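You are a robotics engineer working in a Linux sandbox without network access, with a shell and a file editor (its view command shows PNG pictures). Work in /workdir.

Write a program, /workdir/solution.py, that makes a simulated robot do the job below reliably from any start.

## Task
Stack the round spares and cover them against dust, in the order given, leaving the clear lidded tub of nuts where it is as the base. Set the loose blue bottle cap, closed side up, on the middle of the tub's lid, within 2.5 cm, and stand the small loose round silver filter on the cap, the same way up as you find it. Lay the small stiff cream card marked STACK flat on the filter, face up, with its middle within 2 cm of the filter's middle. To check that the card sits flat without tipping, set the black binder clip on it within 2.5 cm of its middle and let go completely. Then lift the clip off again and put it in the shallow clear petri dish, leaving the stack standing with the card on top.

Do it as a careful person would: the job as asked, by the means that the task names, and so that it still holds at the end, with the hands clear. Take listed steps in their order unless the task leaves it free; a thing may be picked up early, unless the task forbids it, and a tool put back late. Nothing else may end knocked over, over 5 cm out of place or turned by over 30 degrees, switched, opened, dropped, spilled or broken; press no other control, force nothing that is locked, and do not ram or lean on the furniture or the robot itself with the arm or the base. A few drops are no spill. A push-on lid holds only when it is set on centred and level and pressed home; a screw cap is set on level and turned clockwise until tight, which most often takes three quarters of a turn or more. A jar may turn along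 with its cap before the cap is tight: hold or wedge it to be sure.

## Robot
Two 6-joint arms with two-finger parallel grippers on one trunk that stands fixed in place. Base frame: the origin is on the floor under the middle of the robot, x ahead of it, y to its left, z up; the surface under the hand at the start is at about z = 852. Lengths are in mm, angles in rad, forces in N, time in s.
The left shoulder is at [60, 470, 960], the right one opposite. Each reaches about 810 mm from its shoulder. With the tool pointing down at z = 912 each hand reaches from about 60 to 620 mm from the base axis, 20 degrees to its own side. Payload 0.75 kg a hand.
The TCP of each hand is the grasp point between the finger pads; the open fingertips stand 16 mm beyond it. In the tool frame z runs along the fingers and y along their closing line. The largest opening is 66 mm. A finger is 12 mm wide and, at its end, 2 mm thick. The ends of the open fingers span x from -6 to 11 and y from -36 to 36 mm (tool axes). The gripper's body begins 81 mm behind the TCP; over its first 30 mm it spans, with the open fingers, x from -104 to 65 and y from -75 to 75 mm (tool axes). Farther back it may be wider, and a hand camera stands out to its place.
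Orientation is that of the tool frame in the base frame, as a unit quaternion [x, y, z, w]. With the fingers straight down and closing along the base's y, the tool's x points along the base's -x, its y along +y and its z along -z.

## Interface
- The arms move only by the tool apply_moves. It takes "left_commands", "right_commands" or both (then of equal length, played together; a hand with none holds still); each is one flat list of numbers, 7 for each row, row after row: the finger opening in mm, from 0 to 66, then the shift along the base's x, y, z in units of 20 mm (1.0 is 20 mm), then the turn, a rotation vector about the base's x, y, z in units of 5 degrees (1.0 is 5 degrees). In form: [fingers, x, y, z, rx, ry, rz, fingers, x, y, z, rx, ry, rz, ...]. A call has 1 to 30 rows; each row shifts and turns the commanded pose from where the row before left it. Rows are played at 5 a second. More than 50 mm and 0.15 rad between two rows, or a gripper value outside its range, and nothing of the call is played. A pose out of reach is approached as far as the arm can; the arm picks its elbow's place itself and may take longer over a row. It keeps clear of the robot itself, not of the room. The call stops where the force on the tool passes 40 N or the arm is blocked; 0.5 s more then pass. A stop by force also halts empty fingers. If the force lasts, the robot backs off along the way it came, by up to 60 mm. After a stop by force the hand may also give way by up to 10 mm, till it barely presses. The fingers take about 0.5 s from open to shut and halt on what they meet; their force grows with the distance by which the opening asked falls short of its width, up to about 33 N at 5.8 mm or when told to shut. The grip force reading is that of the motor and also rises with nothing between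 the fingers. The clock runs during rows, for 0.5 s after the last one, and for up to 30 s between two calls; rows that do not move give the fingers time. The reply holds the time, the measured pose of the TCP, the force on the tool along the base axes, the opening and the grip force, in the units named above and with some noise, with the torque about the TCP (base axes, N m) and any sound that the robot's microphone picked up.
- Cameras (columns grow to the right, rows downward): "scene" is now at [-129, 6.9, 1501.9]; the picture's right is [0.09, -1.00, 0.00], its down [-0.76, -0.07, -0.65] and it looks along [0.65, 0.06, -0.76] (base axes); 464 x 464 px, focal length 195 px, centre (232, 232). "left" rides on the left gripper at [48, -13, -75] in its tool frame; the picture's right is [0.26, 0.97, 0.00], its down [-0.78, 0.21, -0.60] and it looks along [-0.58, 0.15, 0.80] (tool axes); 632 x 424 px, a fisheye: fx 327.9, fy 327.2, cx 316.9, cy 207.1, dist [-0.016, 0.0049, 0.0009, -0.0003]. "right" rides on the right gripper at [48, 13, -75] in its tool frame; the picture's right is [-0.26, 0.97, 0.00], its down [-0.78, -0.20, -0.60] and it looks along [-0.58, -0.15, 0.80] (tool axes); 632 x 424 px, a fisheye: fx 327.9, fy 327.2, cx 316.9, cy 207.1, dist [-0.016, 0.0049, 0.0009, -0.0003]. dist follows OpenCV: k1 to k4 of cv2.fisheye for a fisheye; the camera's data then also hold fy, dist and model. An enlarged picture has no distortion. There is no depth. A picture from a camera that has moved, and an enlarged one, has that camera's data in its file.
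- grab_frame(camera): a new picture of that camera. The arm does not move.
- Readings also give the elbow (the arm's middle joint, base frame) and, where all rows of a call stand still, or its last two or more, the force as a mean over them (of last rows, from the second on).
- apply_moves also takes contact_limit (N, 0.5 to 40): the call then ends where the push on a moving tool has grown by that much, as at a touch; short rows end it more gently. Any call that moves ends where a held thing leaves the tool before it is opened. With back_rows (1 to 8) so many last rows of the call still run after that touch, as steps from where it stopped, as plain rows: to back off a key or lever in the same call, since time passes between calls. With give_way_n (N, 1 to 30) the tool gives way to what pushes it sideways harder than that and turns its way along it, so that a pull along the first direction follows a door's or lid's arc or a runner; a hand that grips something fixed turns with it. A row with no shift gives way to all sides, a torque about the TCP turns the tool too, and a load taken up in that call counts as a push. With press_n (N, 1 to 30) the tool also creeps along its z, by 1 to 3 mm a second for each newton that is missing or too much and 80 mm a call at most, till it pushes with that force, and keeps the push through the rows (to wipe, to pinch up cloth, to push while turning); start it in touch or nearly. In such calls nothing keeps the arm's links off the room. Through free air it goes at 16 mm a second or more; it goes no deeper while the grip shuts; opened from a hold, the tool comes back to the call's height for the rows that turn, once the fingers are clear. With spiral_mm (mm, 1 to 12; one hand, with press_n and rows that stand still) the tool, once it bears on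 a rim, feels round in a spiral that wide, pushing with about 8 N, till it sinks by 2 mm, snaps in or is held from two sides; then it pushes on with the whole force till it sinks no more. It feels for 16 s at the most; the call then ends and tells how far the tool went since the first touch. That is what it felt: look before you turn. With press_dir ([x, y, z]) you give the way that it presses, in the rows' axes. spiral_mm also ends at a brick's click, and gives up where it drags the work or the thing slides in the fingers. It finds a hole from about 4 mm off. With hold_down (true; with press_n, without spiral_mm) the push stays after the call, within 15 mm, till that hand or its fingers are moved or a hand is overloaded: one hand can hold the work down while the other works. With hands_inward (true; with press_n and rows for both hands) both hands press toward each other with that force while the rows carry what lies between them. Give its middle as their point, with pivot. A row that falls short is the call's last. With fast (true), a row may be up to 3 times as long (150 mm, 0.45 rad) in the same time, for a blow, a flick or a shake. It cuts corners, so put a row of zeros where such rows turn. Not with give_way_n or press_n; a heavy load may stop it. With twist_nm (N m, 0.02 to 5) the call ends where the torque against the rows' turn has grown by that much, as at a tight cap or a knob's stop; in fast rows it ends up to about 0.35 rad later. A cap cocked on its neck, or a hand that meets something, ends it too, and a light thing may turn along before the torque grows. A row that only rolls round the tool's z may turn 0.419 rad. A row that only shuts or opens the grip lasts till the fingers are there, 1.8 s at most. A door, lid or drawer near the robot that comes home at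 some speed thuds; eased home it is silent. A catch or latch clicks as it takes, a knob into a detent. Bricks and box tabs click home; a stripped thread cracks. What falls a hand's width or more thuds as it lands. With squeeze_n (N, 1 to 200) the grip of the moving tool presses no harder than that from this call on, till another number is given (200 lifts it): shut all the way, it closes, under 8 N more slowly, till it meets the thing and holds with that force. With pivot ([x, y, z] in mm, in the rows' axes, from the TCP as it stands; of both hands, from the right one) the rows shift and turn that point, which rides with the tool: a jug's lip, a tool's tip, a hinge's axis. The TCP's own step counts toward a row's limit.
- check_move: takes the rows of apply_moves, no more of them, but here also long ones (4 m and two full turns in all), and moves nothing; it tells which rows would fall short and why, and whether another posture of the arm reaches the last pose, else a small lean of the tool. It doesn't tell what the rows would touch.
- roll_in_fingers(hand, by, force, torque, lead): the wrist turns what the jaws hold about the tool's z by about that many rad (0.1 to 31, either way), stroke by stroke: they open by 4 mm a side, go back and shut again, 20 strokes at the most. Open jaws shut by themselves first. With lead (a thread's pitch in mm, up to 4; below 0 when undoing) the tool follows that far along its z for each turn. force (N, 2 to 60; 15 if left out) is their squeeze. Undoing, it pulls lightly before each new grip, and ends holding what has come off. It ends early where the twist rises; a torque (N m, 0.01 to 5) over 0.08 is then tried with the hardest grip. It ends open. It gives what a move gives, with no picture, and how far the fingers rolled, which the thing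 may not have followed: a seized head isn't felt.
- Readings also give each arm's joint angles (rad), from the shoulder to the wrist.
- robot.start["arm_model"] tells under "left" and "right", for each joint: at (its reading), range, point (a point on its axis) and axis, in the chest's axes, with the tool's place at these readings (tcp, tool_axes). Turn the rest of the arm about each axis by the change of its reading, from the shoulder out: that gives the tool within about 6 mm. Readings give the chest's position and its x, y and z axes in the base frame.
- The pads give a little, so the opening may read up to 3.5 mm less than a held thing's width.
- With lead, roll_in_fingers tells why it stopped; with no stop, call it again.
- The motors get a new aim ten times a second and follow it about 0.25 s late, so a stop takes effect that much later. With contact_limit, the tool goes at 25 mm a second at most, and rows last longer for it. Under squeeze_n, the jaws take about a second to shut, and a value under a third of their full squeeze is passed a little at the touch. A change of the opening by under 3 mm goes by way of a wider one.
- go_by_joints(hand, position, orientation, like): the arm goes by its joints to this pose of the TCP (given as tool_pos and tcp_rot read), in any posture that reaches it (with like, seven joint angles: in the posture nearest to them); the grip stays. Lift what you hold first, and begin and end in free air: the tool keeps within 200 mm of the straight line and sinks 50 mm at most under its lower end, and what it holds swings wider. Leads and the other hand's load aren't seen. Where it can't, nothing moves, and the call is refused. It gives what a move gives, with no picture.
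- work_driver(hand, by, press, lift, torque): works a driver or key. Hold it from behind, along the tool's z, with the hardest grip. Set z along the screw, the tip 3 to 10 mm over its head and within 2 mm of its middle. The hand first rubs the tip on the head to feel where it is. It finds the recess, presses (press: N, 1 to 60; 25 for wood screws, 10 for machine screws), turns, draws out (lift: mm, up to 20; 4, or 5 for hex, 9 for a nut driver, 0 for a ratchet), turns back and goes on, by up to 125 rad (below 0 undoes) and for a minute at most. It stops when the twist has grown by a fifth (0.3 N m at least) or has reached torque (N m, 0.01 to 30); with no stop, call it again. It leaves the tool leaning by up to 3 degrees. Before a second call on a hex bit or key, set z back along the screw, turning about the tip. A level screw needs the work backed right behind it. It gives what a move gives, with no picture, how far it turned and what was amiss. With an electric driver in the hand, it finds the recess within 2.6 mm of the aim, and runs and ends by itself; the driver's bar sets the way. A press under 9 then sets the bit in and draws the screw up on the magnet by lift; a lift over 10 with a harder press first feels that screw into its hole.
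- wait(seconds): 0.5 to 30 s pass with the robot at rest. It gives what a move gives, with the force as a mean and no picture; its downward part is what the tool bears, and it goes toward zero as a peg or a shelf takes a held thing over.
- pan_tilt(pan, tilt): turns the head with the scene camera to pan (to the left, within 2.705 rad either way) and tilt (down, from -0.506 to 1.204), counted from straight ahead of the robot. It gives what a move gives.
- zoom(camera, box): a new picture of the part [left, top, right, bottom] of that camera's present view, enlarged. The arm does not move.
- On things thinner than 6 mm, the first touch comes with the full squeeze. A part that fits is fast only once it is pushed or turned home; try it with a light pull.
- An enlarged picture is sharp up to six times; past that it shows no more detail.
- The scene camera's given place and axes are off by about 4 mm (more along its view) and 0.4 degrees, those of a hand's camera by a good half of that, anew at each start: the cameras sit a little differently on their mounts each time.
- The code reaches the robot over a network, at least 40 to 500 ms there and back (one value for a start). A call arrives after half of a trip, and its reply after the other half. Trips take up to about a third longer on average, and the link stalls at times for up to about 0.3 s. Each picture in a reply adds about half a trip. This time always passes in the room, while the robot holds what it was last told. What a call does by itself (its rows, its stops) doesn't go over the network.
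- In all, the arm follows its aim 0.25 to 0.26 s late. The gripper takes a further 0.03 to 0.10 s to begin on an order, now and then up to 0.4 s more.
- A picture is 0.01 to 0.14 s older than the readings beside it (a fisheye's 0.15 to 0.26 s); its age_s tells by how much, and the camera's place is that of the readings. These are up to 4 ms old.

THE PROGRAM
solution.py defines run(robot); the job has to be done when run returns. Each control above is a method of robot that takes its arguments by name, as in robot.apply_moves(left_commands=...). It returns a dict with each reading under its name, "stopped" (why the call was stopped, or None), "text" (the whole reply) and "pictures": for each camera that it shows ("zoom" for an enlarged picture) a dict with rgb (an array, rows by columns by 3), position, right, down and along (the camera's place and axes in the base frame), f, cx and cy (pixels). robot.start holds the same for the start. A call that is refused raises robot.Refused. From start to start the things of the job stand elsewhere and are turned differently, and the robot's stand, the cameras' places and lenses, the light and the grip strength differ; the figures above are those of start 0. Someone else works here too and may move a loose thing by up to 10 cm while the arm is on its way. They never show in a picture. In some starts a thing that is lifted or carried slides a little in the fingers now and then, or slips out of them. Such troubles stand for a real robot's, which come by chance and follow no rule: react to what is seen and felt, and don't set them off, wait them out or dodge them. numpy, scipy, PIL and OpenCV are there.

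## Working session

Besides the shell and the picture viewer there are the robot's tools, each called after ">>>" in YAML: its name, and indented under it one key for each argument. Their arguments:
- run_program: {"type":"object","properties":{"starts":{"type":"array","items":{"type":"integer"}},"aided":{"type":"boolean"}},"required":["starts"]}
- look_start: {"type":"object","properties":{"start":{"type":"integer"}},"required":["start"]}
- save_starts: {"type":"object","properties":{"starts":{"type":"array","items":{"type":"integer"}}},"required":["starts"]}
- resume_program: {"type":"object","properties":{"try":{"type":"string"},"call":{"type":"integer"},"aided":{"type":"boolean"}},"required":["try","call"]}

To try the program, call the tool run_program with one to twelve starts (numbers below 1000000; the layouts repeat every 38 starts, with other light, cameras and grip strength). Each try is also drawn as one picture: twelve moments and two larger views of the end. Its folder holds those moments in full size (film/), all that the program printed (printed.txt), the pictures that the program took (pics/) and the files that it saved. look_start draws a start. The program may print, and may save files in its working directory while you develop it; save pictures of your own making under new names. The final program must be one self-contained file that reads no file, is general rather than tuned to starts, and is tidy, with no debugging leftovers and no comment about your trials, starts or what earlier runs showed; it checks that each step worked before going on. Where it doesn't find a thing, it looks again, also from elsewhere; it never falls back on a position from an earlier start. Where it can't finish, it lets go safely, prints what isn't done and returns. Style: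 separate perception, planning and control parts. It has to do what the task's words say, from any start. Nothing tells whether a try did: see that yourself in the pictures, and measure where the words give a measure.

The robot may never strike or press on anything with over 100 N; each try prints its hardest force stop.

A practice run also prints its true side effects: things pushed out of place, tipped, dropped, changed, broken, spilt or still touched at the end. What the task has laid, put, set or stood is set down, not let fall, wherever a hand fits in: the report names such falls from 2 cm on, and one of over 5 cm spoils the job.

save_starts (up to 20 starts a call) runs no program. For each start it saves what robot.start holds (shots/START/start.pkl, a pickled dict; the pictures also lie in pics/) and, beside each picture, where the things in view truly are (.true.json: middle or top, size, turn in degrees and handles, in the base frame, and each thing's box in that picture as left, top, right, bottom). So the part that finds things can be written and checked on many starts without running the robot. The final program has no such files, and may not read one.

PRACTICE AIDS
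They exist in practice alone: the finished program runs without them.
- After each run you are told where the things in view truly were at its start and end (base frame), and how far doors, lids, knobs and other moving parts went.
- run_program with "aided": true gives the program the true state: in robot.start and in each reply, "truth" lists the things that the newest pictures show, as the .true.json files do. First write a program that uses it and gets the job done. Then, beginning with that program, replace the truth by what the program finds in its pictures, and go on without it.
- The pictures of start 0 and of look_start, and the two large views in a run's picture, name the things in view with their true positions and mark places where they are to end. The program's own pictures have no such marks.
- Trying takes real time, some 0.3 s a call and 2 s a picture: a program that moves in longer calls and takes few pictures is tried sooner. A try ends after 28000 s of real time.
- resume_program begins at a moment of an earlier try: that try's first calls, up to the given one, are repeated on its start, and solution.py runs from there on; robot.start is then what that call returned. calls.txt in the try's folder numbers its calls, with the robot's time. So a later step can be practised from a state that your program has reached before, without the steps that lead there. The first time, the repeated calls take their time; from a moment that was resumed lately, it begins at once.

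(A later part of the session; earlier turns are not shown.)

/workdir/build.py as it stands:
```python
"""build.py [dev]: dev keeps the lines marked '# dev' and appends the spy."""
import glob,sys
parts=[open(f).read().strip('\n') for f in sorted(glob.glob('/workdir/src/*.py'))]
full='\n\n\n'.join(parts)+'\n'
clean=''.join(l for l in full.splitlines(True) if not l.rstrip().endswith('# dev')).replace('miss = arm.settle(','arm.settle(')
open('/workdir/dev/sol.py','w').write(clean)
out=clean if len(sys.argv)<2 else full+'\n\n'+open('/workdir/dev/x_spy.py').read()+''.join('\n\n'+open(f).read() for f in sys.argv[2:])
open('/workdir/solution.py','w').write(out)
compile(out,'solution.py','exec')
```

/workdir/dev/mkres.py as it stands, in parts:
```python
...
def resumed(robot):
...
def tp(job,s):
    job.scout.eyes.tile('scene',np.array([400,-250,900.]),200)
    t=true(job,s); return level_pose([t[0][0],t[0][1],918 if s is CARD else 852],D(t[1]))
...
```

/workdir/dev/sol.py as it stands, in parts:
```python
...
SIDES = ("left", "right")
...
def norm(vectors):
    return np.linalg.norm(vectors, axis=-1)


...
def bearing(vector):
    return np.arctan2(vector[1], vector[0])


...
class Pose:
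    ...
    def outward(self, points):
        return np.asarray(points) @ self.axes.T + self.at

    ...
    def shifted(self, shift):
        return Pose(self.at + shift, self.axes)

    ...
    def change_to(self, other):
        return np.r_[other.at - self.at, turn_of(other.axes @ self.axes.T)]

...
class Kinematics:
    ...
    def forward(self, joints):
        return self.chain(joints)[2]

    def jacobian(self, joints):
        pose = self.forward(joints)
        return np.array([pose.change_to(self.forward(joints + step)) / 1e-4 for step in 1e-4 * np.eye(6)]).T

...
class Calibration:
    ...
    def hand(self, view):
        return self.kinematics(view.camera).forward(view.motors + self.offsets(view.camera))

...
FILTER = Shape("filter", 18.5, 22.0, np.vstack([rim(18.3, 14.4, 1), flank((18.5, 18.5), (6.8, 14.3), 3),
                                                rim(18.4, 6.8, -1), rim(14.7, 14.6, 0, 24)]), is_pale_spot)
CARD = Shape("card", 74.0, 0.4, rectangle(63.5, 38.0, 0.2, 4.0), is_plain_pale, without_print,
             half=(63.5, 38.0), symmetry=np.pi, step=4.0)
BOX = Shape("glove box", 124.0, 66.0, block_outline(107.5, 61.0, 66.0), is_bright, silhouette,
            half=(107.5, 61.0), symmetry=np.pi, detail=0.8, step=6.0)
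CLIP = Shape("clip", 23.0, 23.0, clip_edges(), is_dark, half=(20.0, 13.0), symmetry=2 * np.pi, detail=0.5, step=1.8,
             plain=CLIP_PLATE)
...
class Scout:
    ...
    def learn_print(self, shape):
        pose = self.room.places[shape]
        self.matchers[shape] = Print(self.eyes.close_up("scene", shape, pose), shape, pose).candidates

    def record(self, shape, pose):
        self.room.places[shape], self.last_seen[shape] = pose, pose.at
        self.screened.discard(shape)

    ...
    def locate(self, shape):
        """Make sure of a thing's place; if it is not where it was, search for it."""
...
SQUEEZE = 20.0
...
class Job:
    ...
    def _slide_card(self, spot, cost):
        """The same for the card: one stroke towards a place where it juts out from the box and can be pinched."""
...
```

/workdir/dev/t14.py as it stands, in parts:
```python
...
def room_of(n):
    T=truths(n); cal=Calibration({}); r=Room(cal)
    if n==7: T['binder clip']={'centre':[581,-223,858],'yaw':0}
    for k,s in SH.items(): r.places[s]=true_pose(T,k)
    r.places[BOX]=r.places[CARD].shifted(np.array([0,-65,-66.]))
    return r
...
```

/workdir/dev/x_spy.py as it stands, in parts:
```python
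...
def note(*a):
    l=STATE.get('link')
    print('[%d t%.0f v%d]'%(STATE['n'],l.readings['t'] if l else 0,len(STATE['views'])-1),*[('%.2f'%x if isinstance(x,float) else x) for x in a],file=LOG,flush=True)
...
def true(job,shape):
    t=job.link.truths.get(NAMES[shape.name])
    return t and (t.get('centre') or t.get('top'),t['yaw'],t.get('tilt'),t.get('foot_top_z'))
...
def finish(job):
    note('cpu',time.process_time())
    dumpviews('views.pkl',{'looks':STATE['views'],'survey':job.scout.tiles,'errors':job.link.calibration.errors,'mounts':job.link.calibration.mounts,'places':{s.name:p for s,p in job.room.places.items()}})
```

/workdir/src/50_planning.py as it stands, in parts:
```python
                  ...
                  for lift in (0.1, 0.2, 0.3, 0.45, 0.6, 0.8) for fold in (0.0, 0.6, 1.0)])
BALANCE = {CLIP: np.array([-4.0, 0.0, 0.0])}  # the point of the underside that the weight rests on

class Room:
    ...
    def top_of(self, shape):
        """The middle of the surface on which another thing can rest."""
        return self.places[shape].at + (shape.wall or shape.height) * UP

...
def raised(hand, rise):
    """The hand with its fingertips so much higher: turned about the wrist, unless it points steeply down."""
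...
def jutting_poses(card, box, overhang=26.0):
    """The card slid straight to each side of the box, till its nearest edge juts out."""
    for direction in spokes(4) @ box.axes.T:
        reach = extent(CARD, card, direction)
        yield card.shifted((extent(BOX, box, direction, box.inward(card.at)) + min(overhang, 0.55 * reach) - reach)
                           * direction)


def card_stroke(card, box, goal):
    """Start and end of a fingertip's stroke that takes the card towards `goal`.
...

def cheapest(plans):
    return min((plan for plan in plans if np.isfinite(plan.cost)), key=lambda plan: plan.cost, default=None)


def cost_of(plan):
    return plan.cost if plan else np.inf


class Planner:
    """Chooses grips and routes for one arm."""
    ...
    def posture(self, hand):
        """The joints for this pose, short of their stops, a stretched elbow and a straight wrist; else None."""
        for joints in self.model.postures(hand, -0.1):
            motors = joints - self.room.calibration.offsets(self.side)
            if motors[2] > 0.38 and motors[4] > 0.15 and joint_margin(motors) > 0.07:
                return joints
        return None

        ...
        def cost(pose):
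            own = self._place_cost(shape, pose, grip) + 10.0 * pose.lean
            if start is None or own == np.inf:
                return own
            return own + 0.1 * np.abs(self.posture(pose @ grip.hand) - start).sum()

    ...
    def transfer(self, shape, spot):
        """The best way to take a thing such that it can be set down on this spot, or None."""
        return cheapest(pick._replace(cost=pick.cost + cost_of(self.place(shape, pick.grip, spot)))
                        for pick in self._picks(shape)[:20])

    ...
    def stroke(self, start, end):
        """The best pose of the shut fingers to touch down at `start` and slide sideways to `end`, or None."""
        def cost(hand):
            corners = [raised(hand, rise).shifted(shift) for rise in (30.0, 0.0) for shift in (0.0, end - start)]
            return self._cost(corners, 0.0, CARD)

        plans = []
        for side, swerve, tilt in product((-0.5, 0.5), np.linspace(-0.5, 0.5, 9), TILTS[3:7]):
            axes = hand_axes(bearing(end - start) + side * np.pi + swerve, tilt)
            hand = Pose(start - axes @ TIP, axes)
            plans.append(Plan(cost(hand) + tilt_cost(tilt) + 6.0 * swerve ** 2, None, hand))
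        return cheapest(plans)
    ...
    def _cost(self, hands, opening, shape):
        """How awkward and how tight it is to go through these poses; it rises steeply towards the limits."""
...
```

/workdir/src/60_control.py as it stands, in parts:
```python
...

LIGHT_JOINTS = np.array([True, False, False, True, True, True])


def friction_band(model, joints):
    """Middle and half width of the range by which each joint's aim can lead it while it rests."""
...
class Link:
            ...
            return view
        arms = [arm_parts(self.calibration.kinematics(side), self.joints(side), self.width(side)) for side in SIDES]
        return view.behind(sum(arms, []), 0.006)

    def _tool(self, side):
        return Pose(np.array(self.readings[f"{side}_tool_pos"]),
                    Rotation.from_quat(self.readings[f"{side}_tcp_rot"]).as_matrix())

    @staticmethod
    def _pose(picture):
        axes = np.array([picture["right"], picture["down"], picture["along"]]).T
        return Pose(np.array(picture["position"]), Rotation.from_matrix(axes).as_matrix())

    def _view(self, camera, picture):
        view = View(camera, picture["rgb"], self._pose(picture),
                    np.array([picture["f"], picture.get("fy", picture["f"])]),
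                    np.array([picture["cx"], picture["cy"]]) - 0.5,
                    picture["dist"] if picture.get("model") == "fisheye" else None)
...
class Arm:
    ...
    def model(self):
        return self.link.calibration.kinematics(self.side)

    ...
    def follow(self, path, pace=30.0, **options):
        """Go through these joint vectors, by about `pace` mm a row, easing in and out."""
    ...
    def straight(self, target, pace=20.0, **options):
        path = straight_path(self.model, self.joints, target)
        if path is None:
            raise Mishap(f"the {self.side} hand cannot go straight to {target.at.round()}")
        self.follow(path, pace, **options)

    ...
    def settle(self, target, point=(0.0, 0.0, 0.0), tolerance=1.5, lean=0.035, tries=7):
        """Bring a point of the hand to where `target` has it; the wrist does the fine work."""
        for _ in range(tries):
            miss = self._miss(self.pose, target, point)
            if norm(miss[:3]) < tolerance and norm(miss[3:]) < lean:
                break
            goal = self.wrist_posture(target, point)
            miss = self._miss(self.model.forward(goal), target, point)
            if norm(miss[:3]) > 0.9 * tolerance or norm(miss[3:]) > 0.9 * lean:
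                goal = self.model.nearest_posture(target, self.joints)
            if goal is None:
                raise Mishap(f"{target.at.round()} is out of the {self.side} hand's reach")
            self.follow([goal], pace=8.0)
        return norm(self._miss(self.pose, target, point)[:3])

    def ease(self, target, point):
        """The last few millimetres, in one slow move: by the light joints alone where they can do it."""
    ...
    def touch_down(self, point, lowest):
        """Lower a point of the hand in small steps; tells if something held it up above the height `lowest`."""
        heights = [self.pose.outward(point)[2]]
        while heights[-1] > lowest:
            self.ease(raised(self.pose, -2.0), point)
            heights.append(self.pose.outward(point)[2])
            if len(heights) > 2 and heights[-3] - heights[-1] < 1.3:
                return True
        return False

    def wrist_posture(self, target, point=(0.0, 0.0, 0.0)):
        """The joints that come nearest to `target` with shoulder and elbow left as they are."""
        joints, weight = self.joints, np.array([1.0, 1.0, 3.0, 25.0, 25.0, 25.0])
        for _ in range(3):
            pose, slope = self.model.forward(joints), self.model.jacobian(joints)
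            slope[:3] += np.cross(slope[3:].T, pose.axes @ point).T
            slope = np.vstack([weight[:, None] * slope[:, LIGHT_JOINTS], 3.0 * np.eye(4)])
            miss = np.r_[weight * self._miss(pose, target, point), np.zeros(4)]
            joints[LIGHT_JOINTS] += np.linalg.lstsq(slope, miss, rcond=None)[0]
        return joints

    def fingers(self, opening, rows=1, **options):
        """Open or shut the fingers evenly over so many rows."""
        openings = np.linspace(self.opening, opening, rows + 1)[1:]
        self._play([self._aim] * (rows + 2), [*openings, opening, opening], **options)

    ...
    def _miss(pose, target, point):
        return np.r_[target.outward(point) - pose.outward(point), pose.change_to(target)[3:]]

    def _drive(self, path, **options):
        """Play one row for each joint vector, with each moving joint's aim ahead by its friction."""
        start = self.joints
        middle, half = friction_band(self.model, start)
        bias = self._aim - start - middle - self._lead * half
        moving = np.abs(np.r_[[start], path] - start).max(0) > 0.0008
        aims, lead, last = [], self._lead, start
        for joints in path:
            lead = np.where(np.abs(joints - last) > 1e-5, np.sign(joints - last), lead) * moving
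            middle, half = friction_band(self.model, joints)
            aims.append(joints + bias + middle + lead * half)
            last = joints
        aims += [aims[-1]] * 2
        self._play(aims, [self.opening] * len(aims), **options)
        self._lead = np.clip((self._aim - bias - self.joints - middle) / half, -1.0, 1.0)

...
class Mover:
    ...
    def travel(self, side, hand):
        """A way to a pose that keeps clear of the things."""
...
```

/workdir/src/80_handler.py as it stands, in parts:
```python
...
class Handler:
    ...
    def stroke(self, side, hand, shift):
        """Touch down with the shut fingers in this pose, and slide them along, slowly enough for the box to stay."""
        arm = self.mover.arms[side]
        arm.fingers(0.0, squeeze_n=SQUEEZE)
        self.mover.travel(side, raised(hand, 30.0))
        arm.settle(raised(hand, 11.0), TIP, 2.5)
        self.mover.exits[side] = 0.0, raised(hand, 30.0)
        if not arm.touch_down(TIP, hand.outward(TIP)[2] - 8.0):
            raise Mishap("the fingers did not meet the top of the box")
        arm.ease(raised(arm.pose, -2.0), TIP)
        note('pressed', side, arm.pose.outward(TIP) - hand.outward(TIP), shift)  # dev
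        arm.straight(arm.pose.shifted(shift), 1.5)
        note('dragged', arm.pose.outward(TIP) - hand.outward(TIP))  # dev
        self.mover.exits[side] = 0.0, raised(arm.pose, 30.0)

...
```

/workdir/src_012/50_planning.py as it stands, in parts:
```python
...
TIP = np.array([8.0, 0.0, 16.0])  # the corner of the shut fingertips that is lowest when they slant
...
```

```bash
cd /workdir && cat dev/mkres.py dev/x_state.py dev/x_common.py; echo ------; cat dev/x7.py; echo; sed -n 105,140p runs/022_start48/calls.txt | cut -c1-150
```

```text
from t9 import *
d=load('/workdir/runs/'+sys.argv[1]+'/views.pkl')
open('x_state.py','w').write('ERRORS=%r\nPLACES=%r\n'%(d['errors'].tolist(),{k:(p.at.tolist(),float(p.yaw)) for k,p in d['places'].items()})+'''
def resumed(robot):
    pics={c:robot.grab_frame(camera=c)['pictures'][c] for c in ('scene','left','right')}
    start=dict(robot.wait(seconds=0.5)); start['pictures']=pics
    class R:
        def __getattr__(self,n): return start if n=='start' else getattr(robot,n)
    job=Job(R()); spy(job); c=job.link.calibration; c.errors=np.array(ERRORS); c.scene_pose=Link._pose(pics['scene'])
    for s in (TUB,CAP,FILTER,CARD,BOX,CLIP,DISH):
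        if s.name in PLACES: job.scout.record(s,level_pose(*PLACES[s.name]))
    for a in job.mover.arms.values(): a.swing(a.joints)
    return job
def tp(job,s):
    job.scout.eyes.tile('scene',np.array([400,-250,900.]),200)
    t=true(job,s); return level_pose([t[0][0],t[0][1],918 if s is CARD else 852],D(t[1]))
''')
ERRORS=[0.0008509847295157602, -0.003469205867792351, -0.0006655491669527688, -0.009047653625164928, 0.02333985549536368, 0.04317112489967058, -1.6057217234279748, -2.735265110552199, 3.9980232822673285, -0.0043224842083798695, 4.233623356703053e-06, 0.0001911518005714864, 2.3038404756119055, -4.698136475051335, -2.2449147479552476, -0.004598370636674073, 0.0024381866767408003, -0.010705231461828175, 0.01912839863886589, 0.00745425144543856, 0.07155323544365948, -2.7456660430319237, 1.3390685851982387, -2.513242801109355, -0.001342220363308194, -0.0015182687065168217, 6.44778317078116e-05, -0.45464166156484465, -6.630506405074838, 1.678775474637352, -0.20548000275398423, 1.2586876643868123, -2.5666347243363345, -0.0004974864034078681, -0.008983312788797769, 0.0010308280409310527, 0.16559412489457714]
PLACES={'toolbox': ([646.0059439279436, -521.7064591211702, 852.1655941248946], 0.0), 'dish': ([353.51974163527825, 68.40258383982157, 852.1655941248946], 0.0), 'tub': ([537.8240901865083, 124.1708873475379, 852.1655941248946], 0.0), 'cap': ([540.2821377826999, 124.5743041944116, 974.1655941248946], -0.9415550888920154), 'glove box': ([372.1600661454768, -274.6007912648853, 852.1655941248946], 1.5736783268086434), 'filter': ([540.3588543777755, 125.48886579262167, 1000.1655941248946], -0.9148525932486619), 'clip': ([379.6737578850882, -115.45910464301387, 852.1655941248946], -1.7740584927968097)}

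def resumed(robot):
    pics={c:robot.grab_frame(camera=c)['pictures'][c] for c in ('scene','left','right')}
    start=dict(robot.wait(seconds=0.5)); start['pictures']=pics
    class R:
        def __getattr__(self,n): return start if n=='start' else getattr(robot,n)
    job=Job(R()); spy(job); c=job.link.calibration; c.errors=np.array(ERRORS); c.scene_pose=Link._pose(pics['scene'])
    for s in (TUB,CAP,FILTER,CARD,BOX,CLIP,DISH):
        if s.name in PLACES: job.scout.record(s,level_pose(*PLACES[s.name]))
    for a in job.mover.arms.values(): a.swing(a.joints)
    return job
def tp(job,s):
    job.scout.eyes.tile('scene',np.array([400,-250,900.]),200)
    t=true(job,s); return level_pose([t[0][0],t[0][1],918 if s is CARD else 852],D(t[1]))
import pickle, time
np.set_printoptions(suppress=True,linewidth=200,precision=2)
D=np.radians
def truth(link,name):
    for t in link.truths.values():
        if t['name']==name: return t
def spy(link):
    link.truths={t['name']:t for t in link.robot.start.get('truth') or []}
    call=link.call
    def c(*a,**k):
        r=call(*a,**k)
        for t in r.get('truth') or []: link.truths[t['name']]=t
        return r
    link.call=c
def dumpviews(name,obj):
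    def conv(o):
        if isinstance(o,View): return {'__view':1,**{k:conv(v) for k,v in o.__dict__.items()}}
        if isinstance(o,Pose): return {'__pose':1,'at':o.at,'axes':o.axes}
        if isinstance(o,(list,tuple)): return [conv(x) for x in o]
        if isinstance(o,dict): return {k:conv(v) for k,v in o.items()}
        return o
    pickle.dump(conv(obj),open(name,'wb'))
CAL={'left':[((350,270,1090),-35,0,0),((330,330,1060),-10,15,45),((400,180,1070),-65,20,-40),((500,300,1080),-25,30,0),((420,40,1100),-35,45,60),((380,60,1090),-80,35,-50),((300,200,1060),-50,5,0)],
     'right':[((320,-170,1090),50,0,0),((340,-80,1070),65,15,40),((330,-130,1060),25,20,-45),((460,-230,1110),25,5,0),((420,-60,1090),50,35,0),((330,-20,1080),70,25,-60)]}
def prepare(robot):
    link=Link(robot); spy(link); arms={s:Arm(link,s) for s in SIDES}; cal=link.calibration
    L,R=arms['left'],arms['right']
    p=L.pose
    if p.at[1]>480:
        L.straight(p.shifted([-15,0,0])); L.straight(Pose(np.array([p.at[0]-15,560,min(p.at[2],1170)]),p.axes),30); L.straight(Pose(np.array([215,400,1170.]),hand_axes(D(-10),0)),30)
    park={s:NOMINAL[s].postures(Pose(np.array([280,-NOMINAL[s].mirror*380.,1220]),hand_axes(NOMINAL[s].mirror*D(22),D(15))))[0] for s in SIDES}
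    for s in SIDES: arms[s].swing(park[s])
    link.call('pan_tilt',pan=0.0,tilt=0.75)
    sc=link.picture('scene')
    tiles=[link.enlarged('scene',sc.project([x,y,BENCH_Z]),39) for x,ys in((360,(420,220,20,-180,-380)),(610,(420,180,-60,-300))) for y in ys]
    cal.set_map(tiles); views=[]
    for s in SIDES:
        n=0
        for at,h,t,r in CAL[s]:
            a=arms[s]; a.follow([a.model.nearest_posture(Pose(np.array(at,float),hand_axes(D(h),D(t),D(r))),a.joints)],40)
            v=link.picture(s); views.append(v); t0=time.time()
            ok=cal.learn(v,(40,8,3) if n==0 else (15,3)); n+=ok
            if not ok: print('view failed',s,at)
        arms[s].follow([park[s]],40)
    for v in list(cal.sightings): cal.learn(v,(3,))
    e=cal.errors
    log=open('log.txt','a')
    for s in SIDES: x=e[cal.PART[s]]; print(s,np.degrees(x[:6]),x[6:9],np.degrees(x[9:12]),x[12:],'misfit px %.2f'%(cal.misfit(s)*328),file=log)
    print('scene',e[30:33],np.degrees(e[33:36]),'bench',e[36],file=log); log.close()
    return link,arms,park,tiles,views
------
def run(robot):
    job=Job(robot); spy(job)
    try:
        job.mover.unfold(); job.scout.survey()
        for shape in (TUB, CAP, FILTER, DISH, CARD, BOX, CLIP): job.scout.locate(shape)
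        job.scout.learn_print(CARD)
        for shape in (CAP,CARD,FILTER):
            before=job.room.places[shape]
            plan=job.mover.planners['left'].transfer(shape,job.room.top_of(TUB)+[0,0,48.*(shape is CARD)])
            if plan is None: continue
            job.handler.take('left',shape,plan); job.mover.park('left')
            job.give_up(); job.scout.locate(shape); probe('back',shape)
            note('BACK',shape.name,job.room.places[shape].at-before.at)
        # push the card to the far end of the box, then let the job fetch it back
        for k in range(3):
            card,box=job.room.places[CARD],job.room.places[BOX]
            d=np.array([0,-1.,0]); goal=card.shifted(d*min(50,(card.at-box.at)[1]+44))
            if norm(goal.at-card.at)<4: break
            start,end=card_stroke(card,box,goal)
            plans={s:p.stroke(start,end) for s,p in job.mover.planners.items()}; side=min(SIDES,key=lambda s:cost_of(plans[s]))
            job.handler.stroke(side,plans[side].pose,end-start); job.mover.park(side); job.scout.find(CARD); job.scout.find(BOX); probe('slid',CARD); note(true(job,BOX))
        for k in range(5):
            if not job._slide_card(job.room.top_of(TUB)+[0,0,48.], cost_of(job.mover.planners['left'].transfer(CARD,job.room.top_of(TUB)+[0,0,48.]))): break
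    finally: finish(job); print(''.join(l[:170].rstrip()+'\n' for l in open('log.txt') if any(w in l for w in ('BACK','TRUE back','slid ','pressed','dragged','] ([','held'))))

105 216.0 s zoom
106 216.4 s zoom
107 218.2 s zoom
108 223.1 s apply_moves
109 228.8 s apply_moves
110 233.9 s apply_moves
111 234.2 s zoom
112 234.6 s zoom
113 235.1 s zoom
114 241.0 s apply_moves
115 246.3 s apply_moves
116 246.6 s zoom
117 247.0 s zoom
118 248.4 s zoom
119 248.8 s zoom
120 254.8 s apply_moves
121 260.2 s apply_moves
122 264.2 s apply_moves
123 265.6 s apply_moves
124 267.3 s apply_moves
125 269.1 s apply_moves
126 270.8 s apply_moves
127 272.6 s apply_moves
128 274.3 s apply_moves
129 276.3 s apply_moves
130 278.2 s apply_moves
131 280.2 s apply_moves
132 282.1 s apply_moves
133 284.1 s apply_moves
134 290.7 s apply_moves
135 297.2 s apply_moves
136 302.4 s apply_moves
137 307.8 s apply_moves
138 308.1 s zoom
139 309.3 s zoom
140 310.1 s zoom
```

```bash
cd /workdir && python3 - <<'E'
import re
p='src/50_planning.py'; s=open(p).read()
s=s.replace('''BALANCE = {CLIP''','''LIGHT_JOINTS = np.array([True, False, False, True, True, True])  # those with little friction
BALANCE = {CLIP''')
s=s.replace('''def cheapest(plans):''','''def miss_of(pose, target, point):
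    """The shift of a point of the hand, and the turn, that are lacking."""
    return np.r_[target.outward(point) - pose.outward(point), pose.change_to(target)[3:]]


def light_posture(model, joints, target, point, height_weight=3.0):
    """The joints that come nearest to `target` with shoulder and elbow left as they are."""
    joints, weight = joints.copy(), np.array([1.0, 1.0, height_weight, 25.0, 25.0, 25.0])
    for _ in range(3):
        pose, slope = model.forward(joints), model.jacobian(joints)
        slope[:3] += np.cross(slope[3:].T, pose.axes @ point).T
        slope = np.vstack([weight[:, None] * slope[:, LIGHT_JOINTS], 3.0 * np.eye(4)])
        miss = np.r_[weight * miss_of(pose, target, point), np.zeros(4)]
        joints[LIGHT_JOINTS] += np.linalg.lstsq(slope, miss, rcond=None)[0]
    return joints


def sweep_path(model, joints, shift, steps=10):
    """Joint vectors that slide the fingertips sideways by the light joints alone, which hold their height well."""
    start, path = model.forward(joints), [joints]
    for step in range(1, steps + 1):
        path.append(light_posture(model, path[-1], start.shifted(shift * step / steps), TIP, 30.0))
    return path[1:]


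def cheapest(plans):''')
s=s.replace('''        def cost(hand):
            corners = [raised(hand, rise).shifted(shift) for rise in (30.0, 0.0) for shift in (0.0, end - start)]
            return self._cost(corners, 0.0, CARD)
''','''        def cost(hand):
            joints = self.posture(hand)
            if joints is None:
                return np.inf
            last = self.model.forward(sweep_path(self.model, joints, end - start, 2)[-1])
            corners = [raised(pose, rise) for rise in (30.0, 0.0) for pose in (hand, last)]
            return (self._cost(corners, 0.0, CARD) + norm(last.outward(TIP) - end) / 3.0
                    + 3.0 * norm(hand.change_to(last)[3:]))
''')
open(p,'w').write(s)
p='src/60_control.py'; s=open(p).read()
s=s.replace('''LIGHT_JOINTS = np.array([True, False, False, True, True, True])


''','''
''')
a=s.index('    def wrist_posture'); b=s.index('    def fingers(')
s=s[:a]+s[b:]
a=s.index('    @staticmethod\n    def _miss'); b=s.index('    def _drive(')
s=s[:a]+s[b:]
s=s.replace('self._miss(','miss_of(').replace('self.wrist_posture(target, point)','light_posture(self.model, self.joints, target, point)')
open(p,'w').write(s)
p='src/80_handler.py'; s=open(p).read()
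s=s.replace('''        arm.ease(raised(arm.pose, -2.0), TIP)
        note('pressed\'''','''        note('pressed\'''')
s=s.replace("arm.straight(arm.pose.shifted(shift), 1.5)","arm.follow(sweep_path(arm.model, arm.joints, shift), 2.5)")
open(p,'w').write(s)
E
head -12 src/60_control.py; python3 build.py dev; cd dev; cat > t39.py <<'E'
from t14 import *
for n in (10,23,26,5,7,1,2,14):
    r=room_of(n); card=r.places[CARD]; box=r.places[BOX]
    for off in ((0,-60,0),(0,-100,0)):
        c=card.shifted(np.array(off,float)); r.places[CARD]=c
        out=[]
        for goal in jutting_poses(c,box):
            start,end=card_stroke(c,box,goal); t0=time.time()
            plans={s:Planner(r,s).stroke(start,end) for s in SIDES}; s=min(SIDES,key=lambda s:cost_of(plans[s]))
            if plans[s]:
                P=Planner(r,s); h=plans[s].pose; path=sweep_path(P.model,P.posture(h),end-start); tips=np.array([P.model.forward(j).outward(TIP) for j in path])
                out.append('%s %s c%.1f hd%d turn%.2f miss%.1f dz%.2f'%((end-start)[:2].round(),s[0],plans[s].cost,np.degrees(bearing(h.axes[:,2])),norm(h.change_to(P.model.forward(path[-1]))[3:]),norm(tips[-1]-end),np.abs(tips[:,2]-start[2]).max()))
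            else: out.append('%s none'%(end-start)[:2].round())
        print(n,'%.1fs'%(time.time()-t0),' | '.join(out))
E
python3 t39.py
```

```text
# ======================================================================================
# Control
# ======================================================================================


def friction_band(model, joints):
    """Middle and half width of the range by which each joint's aim can lead it while it rests."""
    elbow, wrist, tool = model.chain(joints)
    outward = unit(np.r_[(wrist - model.shoulder)[:2], 0.0])
    levers = (np.array([elbow, wrist, tool.at]) - model.shoulder) @ outward / 1000.0
    load = levers @ [11.0, 13.0, 4.6]
    middle = [0.0, -0.0023 * load, -0.006, 0.0, 0.0, 0.0]
10 0.5s [  0. -61.] r c2.7 hd0 turn0.25 miss0.7 dz0.00 | [53.  0.] r c2.8 hd90 turn0.26 miss1.0 dz0.00 | [ 0. 61.] r c2.9 hd172 turn0.15 miss0.7 dz0.00 | [-53.   0.] r c3.0 hd90 turn0.23 miss0.7 dz0.00
10 0.5s [  0. -46.] r c2.3 hd0 turn0.19 miss0.6 dz0.00 | [53.  0.] r c2.7 hd90 turn0.25 miss0.8 dz0.00 | [ 0. 90.] r c3.2 hd172 turn0.20 miss0.8 dz0.00 | [-53.   0.] r c3.0 hd90 turn0.24 miss0.7 dz0.00
23 0.5s [  0. -61.] r c2.7 hd0 turn0.25 miss0.7 dz0.00 | [53.  0.] r c2.8 hd90 turn0.26 miss1.0 dz0.00 | [ 0. 61.] r c2.9 hd172 turn0.15 miss0.7 dz0.00 | [-53.   0.] r c3.0 hd90 turn0.23 miss0.7 dz0.00
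23 0.5s [  0. -46.] r c2.3 hd0 turn0.19 miss0.6 dz0.00 | [53.  0.] r c2.7 hd90 turn0.25 miss0.8 dz0.00 | [ 0. 90.] r c3.2 hd172 turn0.20 miss0.8 dz0.00 | [-53.   0.] r c3.0 hd90 turn0.24 miss0.7 dz0.00
26 0.5s [  0. -61.] r c2.6 hd0 turn0.24 miss0.7 dz0.00 | [53.  0.] r c2.9 hd90 turn0.26 miss0.9 dz0.00 | [ 0. 61.] r c2.9 hd172 turn0.14 miss0.6 dz0.00 | [-53.   0.] r c3.0 hd90 turn0.24 miss0.7 dz0.00
26 0.5s [  0. -46.] r c2.2 hd0 turn0.19 miss0.6 dz0.00 | [53.  0.] r c2.8 hd90 turn0.25 miss0.8 dz0.00 | [ 0. 90.] r c3.2 hd172 turn0.19 miss0.8 dz0.00 | [-53.   0.] r c3.1 hd90 turn0.24 miss0.7 dz0.00
5 0.4s [  0. -61.] r c2.7 hd0 turn0.25 miss0.7 dz0.00 | [53.  0.] r c2.8 hd90 turn0.26 miss1.0 dz0.00 | [ 0. 61.] r c2.9 hd172 turn0.15 miss0.7 dz0.00 | [-53.   0.] r c3.0 hd90 turn0.23 miss0.7 dz0.00
5 0.5s [  0. -46.] r c2.3 hd0 turn0.19 miss0.6 dz0.00 | [53.  0.] r c2.7 hd90 turn0.25 miss0.8 dz0.00 | [ 0. 90.] r c3.2 hd172 turn0.20 miss0.8 dz0.00 | [-53.   0.] r c3.0 hd90 turn0.24 miss0.7 dz0.00
7 0.5s [  0. -61.] r c2.3 hd0 turn0.23 miss0.8 dz0.00 | [53.  0.] r c3.0 hd90 turn0.26 miss0.9 dz0.00 | [ 0. 61.] r c3.1 hd-21 turn0.19 miss1.0 dz0.00 | [-53.   0.] r c3.1 hd90 turn0.24 miss0.7 dz0.00
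7 0.5s [  0. -46.] r c2.1 hd-7 turn0.16 miss0.6 dz0.00 | [53.  0.] r c2.9 hd90 turn0.24 miss0.7 dz0.00 | [ 0. 90.] r c3.8 hd151 turn0.06 miss0.2 dz0.00 | [-53.   0.] r c3.1 hd90 turn0.25 miss0.8 dz0.00
1 0.5s [  0. -61.] r c2.4 hd0 turn0.24 miss0.8 dz0.00 | [53.  0.] r c2.9 hd90 turn0.26 miss0.9 dz0.00 | [ 0. 61.] r c2.7 hd172 turn0.12 miss0.6 dz0.00 | [-53.   0.] r c3.1 hd90 turn0.24 miss0.7 dz0.00
1 0.5s [  0. -46.] r c2.0 hd0 turn0.18 miss0.6 dz0.00 | [53.  0.] r c2.9 hd90 turn0.24 miss0.7 dz0.00 | [ 0. 90.] r c3.0 hd165 turn0.11 miss0.5 dz0.00 | [-53.   0.] r c3.1 hd90 turn0.25 miss0.8 dz0.00
2 0.5s [  0. -61.] r c2.6 hd0 turn0.24 miss0.7 dz0.00 | [53.  0.] r c2.9 hd90 turn0.26 miss0.9 dz0.00 | [ 0. 61.] r c2.9 hd172 turn0.14 miss0.6 dz0.00 | [-53.   0.] r c3.0 hd90 turn0.24 miss0.7 dz0.00
2 0.5s [  0. -46.] r c2.2 hd0 turn0.19 miss0.6 dz0.00 | [53.  0.] r c2.8 hd90 turn0.25 miss0.8 dz0.00 | [ 0. 90.] r c3.2 hd172 turn0.19 miss0.8 dz0.00 | [-53.   0.] r c3.1 hd90 turn0.24 miss0.7 dz0.00
14 0.5s [  0. -61.] r c2.7 hd0 turn0.25 miss0.7 dz0.00 | [53.  0.] r c2.8 hd90 turn0.26 miss1.0 dz0.00 | [ 0. 61.] r c2.9 hd172 turn0.15 miss0.7 dz0.00 | [-53.   0.] r c3.0 hd90 turn0.23 miss0.7 dz0.00
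14 0.5s [  0. -46.] r c2.3 hd0 turn0.19 miss0.6 dz0.00 | [53.  0.] r c2.7 hd90 turn0.25 miss0.8 dz0.00 | [ 0. 90.] r c3.2 hd172 turn0.20 miss0.8 dz0.00 | [-53.   0.] r c3.0 hd90 turn0.24 miss0.7 dz0.00/workdir/dev/sol.py:1116: RuntimeWarning: invalid value encountered in arccos
  turn = turn_by(unit(np.cross(along, UP)) * (np.arccos(-along[2] - rise / WRIST_TO_TCP) - tilt))
```

```bash
cd /workdir && python3 - <<'E'
p='src/50_planning.py'; s=open(p).read()
s=s.replace('''            corners = [raised(pose, rise) for rise in (30.0, 0.0) for pose in (hand, last)]
            return (self._cost(corners, 0.0, CARD) + norm(last.outward(TIP) - end) / 3.0
                    + 3.0 * norm(hand.change_to(last)[3:]))
''','''            if norm(last.outward(TIP) - end) > 5.0:
                return np.inf
            corners = [raised(pose, rise) for rise in (30.0, 0.0) for pose in (hand, last)]
            return self._cost(corners, 0.0, CARD) + 3.0 * norm(hand.change_to(last)[3:])
''')
open(p,'w').write(s)
E
python3 build.py dev; cd dev; python3 t39.py 2>&1 | tail -4; python3 mkres.py 022_start48; cat > x8.py <<'E'
def run(robot):
    job=resumed(robot)
    try:
        for s in (CARD,BOX): job.scout.record(s,tp(job,s).shifted(np.array([-6.,1,0.4]))); job.scout.locate(s)
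        job.scout.learn_print(CARD); note(true(job,BOX))
        spot=job.room.top_of(FILTER)
        for k in range(5):
            if not job._slide_card(spot, cost_of(job.mover.planners['left'].transfer(CARD,spot))): break
    finally: finish(job); print(''.join(l[:170].rstrip()+'\n' for l in open('log.txt') if any(w in l for w in ('BACK','TRUE back','slid ','pressed','dragged','] ([','held'))))
E
cd ..; python3 build.py dev dev/x_state.py dev/x8.py
```

```text
2 0.4s [  0. -61.] r c2.3 hd0 turn0.24 miss0.7 dz0.00 | [53.  0.] r c2.5 hd90 turn0.27 miss1.1 dz0.00 | [ 0. 61.] r c2.7 hd-14 turn0.25 miss1.3 dz0.00 | [-53.   0.] r c2.8 hd90 turn0.24 miss0.7 dz0.00
2 0.4s [  0. -46.] r c2.0 hd0 turn0.19 miss0.6 dz0.00 | [53.  0.] r c2.5 hd90 turn0.25 miss0.8 dz0.00 | [ 0. 90.] r c2.9 hd172 turn0.19 miss0.8 dz0.00 | [-53.   0.] r c2.8 hd90 turn0.24 miss0.7 dz0.00
14 0.4s [  0. -61.] r c2.4 hd0 turn0.25 miss0.7 dz0.00 | [53.  0.] r c2.5 hd90 turn0.27 miss1.2 dz0.00 | [ 0. 61.] r c2.5 hd-14 turn0.26 miss1.3 dz0.00 | [-53.   0.] r c2.7 hd90 turn0.23 miss0.7 dz0.00
14 0.5s [  0. -46.] r c2.1 hd0 turn0.19 miss0.6 dz0.00 | [53.  0.] r c2.4 hd90 turn0.25 miss0.8 dz0.00 | [ 0. 90.] r c2.9 hd172 turn0.20 miss0.8 dz0.00 | [-53.   0.] r c2.8 hd90 turn0.24 miss0.7 dz0.00
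```

>>> resume_program:
  try: "022_start48"
  call: 119
  aided: true

```text
start 48: the program ran to its end; ended at 355 s after 44 calls; force stops 0; side effects: none; picture: runs/023_start48/film.png
truly, at the start (base frame, mm): cap middle [550.0, 250.0, 865.0], turned -90.0 degrees; tub lid middle [617.0, 95.0, 973.0], turned -118.0 degrees; spare filter middle [457.0, 140.0, 863.0], turned 115.0 degrees; sample card middle [370.0, -205.0, 918.0], turned -90.0 degrees; binder clip middle [389.0, -108.0, 858.0], turned -60.0 degrees; weighing dish top [274.0, 181.0, 856.0], turned 143.0 degrees; pump button middle [224.0, 747.0, 1042.0], slid to -0.0 (shut 0.0, open 2.0); print button middle [225.0, 842.0, 1042.0], slid to -0.0 (shut 0.0, open 2.0); right lid latch middle [248.0, 685.0, 978.0], turned to 90.0 degrees (shut 0.0, open 90.0); printer flap middle [223.0, 795.0, 985.0], turned to 0.0 degrees (shut 0.0, open 80.0); analyser lid middle [280.0, 932.0, 1181.0], turned to 183.5 degrees (shut 0.0, open 184.0); clip jaw middle [390.0, -108.0, 864.0], turned to -0.0 degrees (shut 0.0, open 35.0); box of nitrile gloves middle [370.0, -270.0, 885.0], turned -90.0 degrees; power button middle [225.0, 813.0, 914.0], slid to -0.0 (shut 0.0, open 2.0); mains connector middle [504.0, -61.0, 860.0], turned 0.0 degrees; dust cap middle [221.0, 946.0, 916.0], turned -91.0 degrees
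truly, at the end (base frame, mm): cap middle [617.0, 94.0, 987.0], turned -121.0 degrees; tub lid middle [615.0, 96.0, 973.0], turned -118.0 degrees; spare filter middle [616.0, 94.0, 1011.0], turned 91.0 degrees; sample card middle [368.0, -192.0, 918.0], turned -90.0 degrees; binder clip middle [389.0, -108.0, 858.0], turned -60.0 degrees; weighing dish top [274.0, 181.0, 856.0], turned 143.0 degrees; left toolbox latch middle [532.0, -389.0, 991.0], turned to -0.0 degrees (shut 0.0, open 100.0); box of nitrile gloves middle [373.0, -260.0, 885.0], turned -90.0 degrees; right lid latch middle [248.0, 685.0, 978.0], turned to 90.0 degrees (shut 0.0, open 90.0); mains adaptor middle [504.0, -436.0, 873.0], turned -90.0 degrees; toolbox lid middle [629.0, -510.0, 1020.0], turned to -0.0 degrees (shut 0.0, open 105.0); petri dish middle [274.0, 181.0, 859.0], turned 143.0 degrees; right toolbox latch middle [542.0, -629.0, 991.0], turned to -0.0 degrees (shut 0.0, open 100.0); toolbox handle middle [648.0, -509.0, 1033.0], turned to -0.0 degrees (shut 0.0, open 95.0); tube cap middle [588.0, 518.0, 953.0], turned -90.0 degrees; result slip middle [497.0, -290.0, 852.0], its own corners [[472.0, -210.0, 852.0], [472.0, -370.0, 852.0], [522.0, -370.0, 853.0], [522.0, -210.0, 852.0]], 100% lying open
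truly, parts that move: pump button slides from 0 (shut) to 2 (open) mm: -0 at the start, -0 to -0 on the way, -0 at the end; print button slides from 0 (shut) to 2 (open) mm: -0 at the start, -0 to -0 on the way, -0 at the end; right lid latch turns from 0 (shut) to 90 (open) degrees: 90 at the start, 90 to 90 on the way, 90 at the end; printer flap turns from 0 (shut) to 80 (open) degrees: 0 at the start, 0 to 0 on the way, 0 at the end; analyser lid turns from 0 (shut) to 184 (open) degrees: 183.5 at the start, 183.5 to 183.5 on the way, 183.5 at the end; clip jaw turns from 0 (shut) to 35 (open) degrees: -0 at the start, -0 to -0 on the way, -0 at the end; power button slides from 0 (shut) to 2 (open) mm: -0 at the start, -0 to -0 on the way, -0 at the end; left toolbox latch turns from 0 (shut) to 100 (open) degrees: -0 at the start, -0 to -0 on the way, -0 at the end
[7 t253 v2] ([370.0, -270.0, 885.0], -90.0, 0, [852.0, 918.0])
[16 t280 v2] pressed right [2.8  7.57 2.03] [-0.12 61.    0.  ]
[18 t292 v2] dragged [-0.23 70.42  2.63]
[24 t307 v3] TRUE slid ('card', ([367.0, -223.0, 918.0], -91.0, 0, [918.0, 918.0])) ('filter', ([616.0, 94.0, 1011.0], 91.0, 0, [1000.0, 1022.0]))
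[24 t307 v3] ([371.0, -265.0, 885.0], -90.0, 0, [852.0, 918.0])
[33 t332 v3] pressed right [1.15 5.87 2.1 ] [-0.35 38.14  0.  ]
[35 t340 v3] dragged [-0.47 44.69  2.49]
[40 t352 v4] TRUE slid ('card', ([368.0, -192.0, 918.0], -90.0, 0, [918.0, 918.0])) ('filter', ([616.0, 94.0, 1011.0], 91.0, 0, [1000.0, 1022.0]))
[40 t352 v4] ([373.0, -260.0, 885.0], -90.0, 0, [852.0, 918.0])
```

```bash
cd /workdir && python3 - <<'E'
p='src/60_control.py'; s=open(p).read()
old=s[s.index("        heights = [self.pose.outward(point)[2]]"):s.index("            heights.append(self.pose")]
new='''        start, heights = self.pose, [self.pose.outward(point)[2]]
        while heights[-1] > lowest:
            self.ease(raised(start, heights[-1] - heights[0] - 2.0), point)
'''
s=s.replace(old,new); open(p,'w').write(s)
E
cat > dev/x8.py <<'E'
def run(robot):
    job=resumed(robot)
    try:
        for s in (CARD,BOX): job.scout.record(s,tp(job,s).shifted(np.array([-6.,1,0.4]))); job.scout.locate(s)
        def box(w): tp(job,BOX); note('X',w,true(job,BOX)[0],np.round(arm.pose.outward(TIP)-hand.outward(TIP),1),job.link.readings['right_force'])
        arm=job.mover.arms['right']; arm.fingers(0.0, squeeze_n=SQUEEZE)
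        for relief,pace in ((0,2.5),(0,8),(1.0,2.5),(1.0,8),(0.2,4),(2.0,4)):
            start=np.array([330,-320,918.4]); shift=np.array([0,60,0.])
            start[0]=job.room.places[BOX].at[0]+52
            hand=job.mover.planners['right'].stroke(start,start+shift).pose
            job.mover.travel('right', raised(hand, 30.0)); arm.settle(raised(hand, 11.0), TIP, 2.5); box(('above',relief,pace))
            arm.touch_down(TIP, hand.outward(TIP)[2] - 8.0); box('down')
            if relief: arm.ease(raised(arm.pose,relief),TIP); box('relief')
            arm.follow(sweep_path(arm.model, arm.joints, shift), pace); box('swept')
            arm.straight(raised(arm.pose,30),7.0); box('up')
    finally: finish(job); print(''.join(l[:170].rstrip()+'\n' for l in open('log.txt') if '] X ' in l))
E
python3 build.py dev dev/x_state.py dev/x8.py
```

```text
(no output)
```

>>> resume_program:
  try: "022_start48"
  call: 119
  aided: true

```text
start 48: the program ran to its end; ended at 432 s after 107 calls; force stops 0; side effects: none; picture: runs/024_start48/film.png
truly, at the start (base frame, mm): cap middle [550.0, 250.0, 865.0], turned -90.0 degrees; tub lid middle [617.0, 95.0, 973.0], turned -118.0 degrees; spare filter middle [457.0, 140.0, 863.0], turned 115.0 degrees; sample card middle [370.0, -205.0, 918.0], turned -90.0 degrees; binder clip middle [389.0, -108.0, 858.0], turned -60.0 degrees; weighing dish top [274.0, 181.0, 856.0], turned 143.0 degrees; pump button middle [224.0, 747.0, 1042.0], slid to -0.0 (shut 0.0, open 2.0); print button middle [225.0, 842.0, 1042.0], slid to -0.0 (shut 0.0, open 2.0); right lid latch middle [248.0, 685.0, 978.0], turned to 90.0 degrees (shut 0.0, open 90.0); printer flap middle [223.0, 795.0, 985.0],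 turned to 0.0 degrees (shut 0.0, open 80.0); analyser lid middle [280.0, 932.0, 1181.0], turned to 183.5 degrees (shut 0.0, open 184.0); clip jaw middle [390.0, -108.0, 864.0], turned to -0.0 degrees (shut 0.0, open 35.0); box of nitrile gloves middle [370.0, -270.0, 885.0], turned -90.0 degrees; power button middle [225.0, 813.0, 914.0], slid to -0.0 (shut 0.0, open 2.0); mains connector middle [504.0, -61.0, 860.0], turned 0.0 degrees; dust cap middle [221.0, 946.0, 916.0], turned -91.0 degrees
truly, at the end (base frame, mm): cap middle [617.0, 94.0, 987.0], turned -121.0 degrees; tub lid middle [615.0, 96.0, 973.0], turned -118.0 degrees; spare filter middle [616.0, 94.0, 1011.0], turned 91.0 degrees; sample card middle [376.0, -241.0, 918.0], turned -85.0 degrees; binder clip middle [389.0, -108.0, 858.0], turned -60.0 degrees; weighing dish top [274.0, 181.0, 856.0], turned 143.0 degrees; box of nitrile gloves middle [381.0, -245.0, 885.0], turned -82.0 degrees; result slip middle [497.0, -290.0, 852.0], its own corners [[472.0, -210.0, 852.0], [472.0, -370.0, 852.0], [522.0, -370.0, 853.0], [522.0, -210.0, 852.0]], 100% lying open; clip jaw middle [390.0, -108.0, 864.0], turned to -0.0 degrees (shut 0.0, open 35.0); pen middle [537.0, -300.0, 857.0], turned -90.0 degrees; left toolbox latch middle [532.0, -389.0, 991.0], turned to -0.0 degrees (shut 0.0, open 100.0); mains adaptor middle [504.0, -436.0, 873.0], turned -90.0 degrees; mains connector middle [504.0, -61.0, 860.0], turned 0.0 degrees; crumpled face mask middle [651.0, -265.0, 873.0]; calibration record middle [612.0, -97.0, 852.0], its own corners [[538.0, 8.0, 852.0], [538.0, -202.0, 852.0], [686.0, -202.0, 852.0], [686.0, 8.0, 853.0]], 100% lying open; adaptor connector middle [490.0, -555.0, 860.0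], turned -90.0 degrees
truly, parts that move: pump button slides from 0 (shut) to 2 (open) mm: -0 at the start, -0 to -0 on the way, -0 at the end; print button slides from 0 (shut) to 2 (open) mm: -0 at the start, -0 to -0 on the way, -0 at the end; right lid latch turns from 0 (shut) to 90 (open) degrees: 90 at the start, 90 to 90 on the way, 90 at the end; printer flap turns from 0 (shut) to 80 (open) degrees: 0 at the start, 0 to 0 on the way, 0 at the end; analyser lid turns from 0 (shut) to 184 (open) degrees: 183.5 at the start, 183.5 to 183.5 on the way, 183.5 at the end; clip jaw turns from 0 (shut) to 35 (open) degrees: -0 at the start, -0 to -0 on the way, -0 at the end; power button slides from 0 (shut) to 2 (open) mm: -0 at the start, -0 to -0 on the way, -0 at the end; left toolbox latch turns from 0 (shut) to 100 (open) degrees: -0 at the start, -0 to -0 on the way, -0 at the end
[12 t271 v1] X ('above', 0, 2.5) [370.0, -270.0, 885.0] [-15.    3.   11.6] [19.2, 6.3, -1.2]
[20 t284 v1] X down [372.0, -271.0, 885.0] [2.9 2.1 1.8] [-0.3, -0.8, 10.6]
[23 t293 v1] X swept [373.0, -263.0, 885.0] [ 5.3 61.5  2.6] [8.0, 2.4, 1.4]
[25 t297 v1] X up [373.0, -263.0, 885.0] [-32.6  78.3  31.5] [16.4, 5.3, -3.2]
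[28 t303 v1] X ('above', 0, 8) [373.0, -263.0, 885.0] [-16.3   3.1  11.5] [0.7, -0.1, 1.5]
[35 t314 v1] X down [374.0, -263.0, 885.0] [1.7 0.4 1.4] [-0.7, -2.1, 8.0]
[37 t318 v1] X swept [376.0, -256.0, 885.0] [ 4.7 63.2  3.2] [-16.7, -6.9, -1.1]
[39 t320 v1] X up [376.0, -256.0, 885.0] [ 7.4 64.6 28.5] [0.8, -0.3, -8.1]
[42 t326 v1] X ('above', 1.0, 2.5) [376.0, -256.0, 885.0] [-15.9   3.3  11.2] [10.0, 3.0, 0.5]
[49 t336 v1] X down [377.0, -256.0, 885.0] [-0.3  1.9  1.9] [2.1, 0.9, 5.5]
[51 t338 v1] X relief [377.0, -256.0, 885.0] [0.1 1.9 2.2] [6.2, -0.5, 2.2]
[54 t347 v1] X swept [377.0, -256.0, 885.0] [-0.8 62.2  2.5] [-2.5, -2.1, -0.4]
[56 t351 v1] X up [377.0, -256.0, 885.0] [-39.   75.9  33.1] [11.7, 6.0, -3.7]
[59 t357 v1] X ('above', 1.0, 8) [377.0, -256.0, 885.0] [-15.4   1.4  10.3] [-11.0, -3.9, 1.1]
[66 t367 v1] X down [378.0, -255.0, 885.0] [-1.2  0.1  1.8] [3.5, 0.4, 7.7]
[68 t369 v1] X relief [378.0, -255.0, 885.0] [-1.1  0.2  1.9] [11.4, 1.9, 5.6]
[70 t372 v1] X swept [378.0, -248.0, 885.0] [-0.6 61.4  2.8] [2.5, 0.0, 2.2]
[72 t377 v1] X up [378.0, -248.0, 885.0] [-38.1  77.5  30.3] [8.8, 3.5, -4.6]
[75 t383 v1] X ('above', 0.2, 4) [378.0, -248.0, 885.0] [-16.6   1.9  10.7] [-14.2, -3.9, 1.7]
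[82 t393 v1] X down [380.0, -247.0, 885.0] [-0.7 -0.1  1.9] [6.9, 1.4, 10.1]
[84 t395 v1] X relief [380.0, -247.0, 885.0] [-0.7 -0.1  2. ] [8.4, 2.4, 6.0]
[86 t400 v1] X swept [380.0, -245.0, 885.0] [ 0.3 60.7  2.7] [-0.5, -0.3, 0.6]
[88 t405 v1] X up [380.0, -245.0, 885.0] [-36.5  78.6  30.8] [13.6, 4.2, -2.5]
[91 t410 v1] X ('above', 2.0, 4) [380.0, -245.0, 885.0] [-15.4  -0.3  10.4] [6.7, 2.5, 0.6]
[97 t420 v1] X down [381.0, -245.0, 885.0] [-1.  -1.8  1.7] [8.5, 1.4, 9.3]
[99 t422 v1] X relief [381.0, -245.0, 885.0] [-1.4 -1.6  2.4] [14.6, 3.0, 1.0]
[101 t427 v1] X swept [381.0, -245.0, 885.0] [-2.7 58.   3.9] [-4.4, -2.5, -0.4]
[103 t431 v1] X up [381.0, -245.0, 885.0] [-36.4  72.7  33.9] [14.4, 5.5, -3.4]
```

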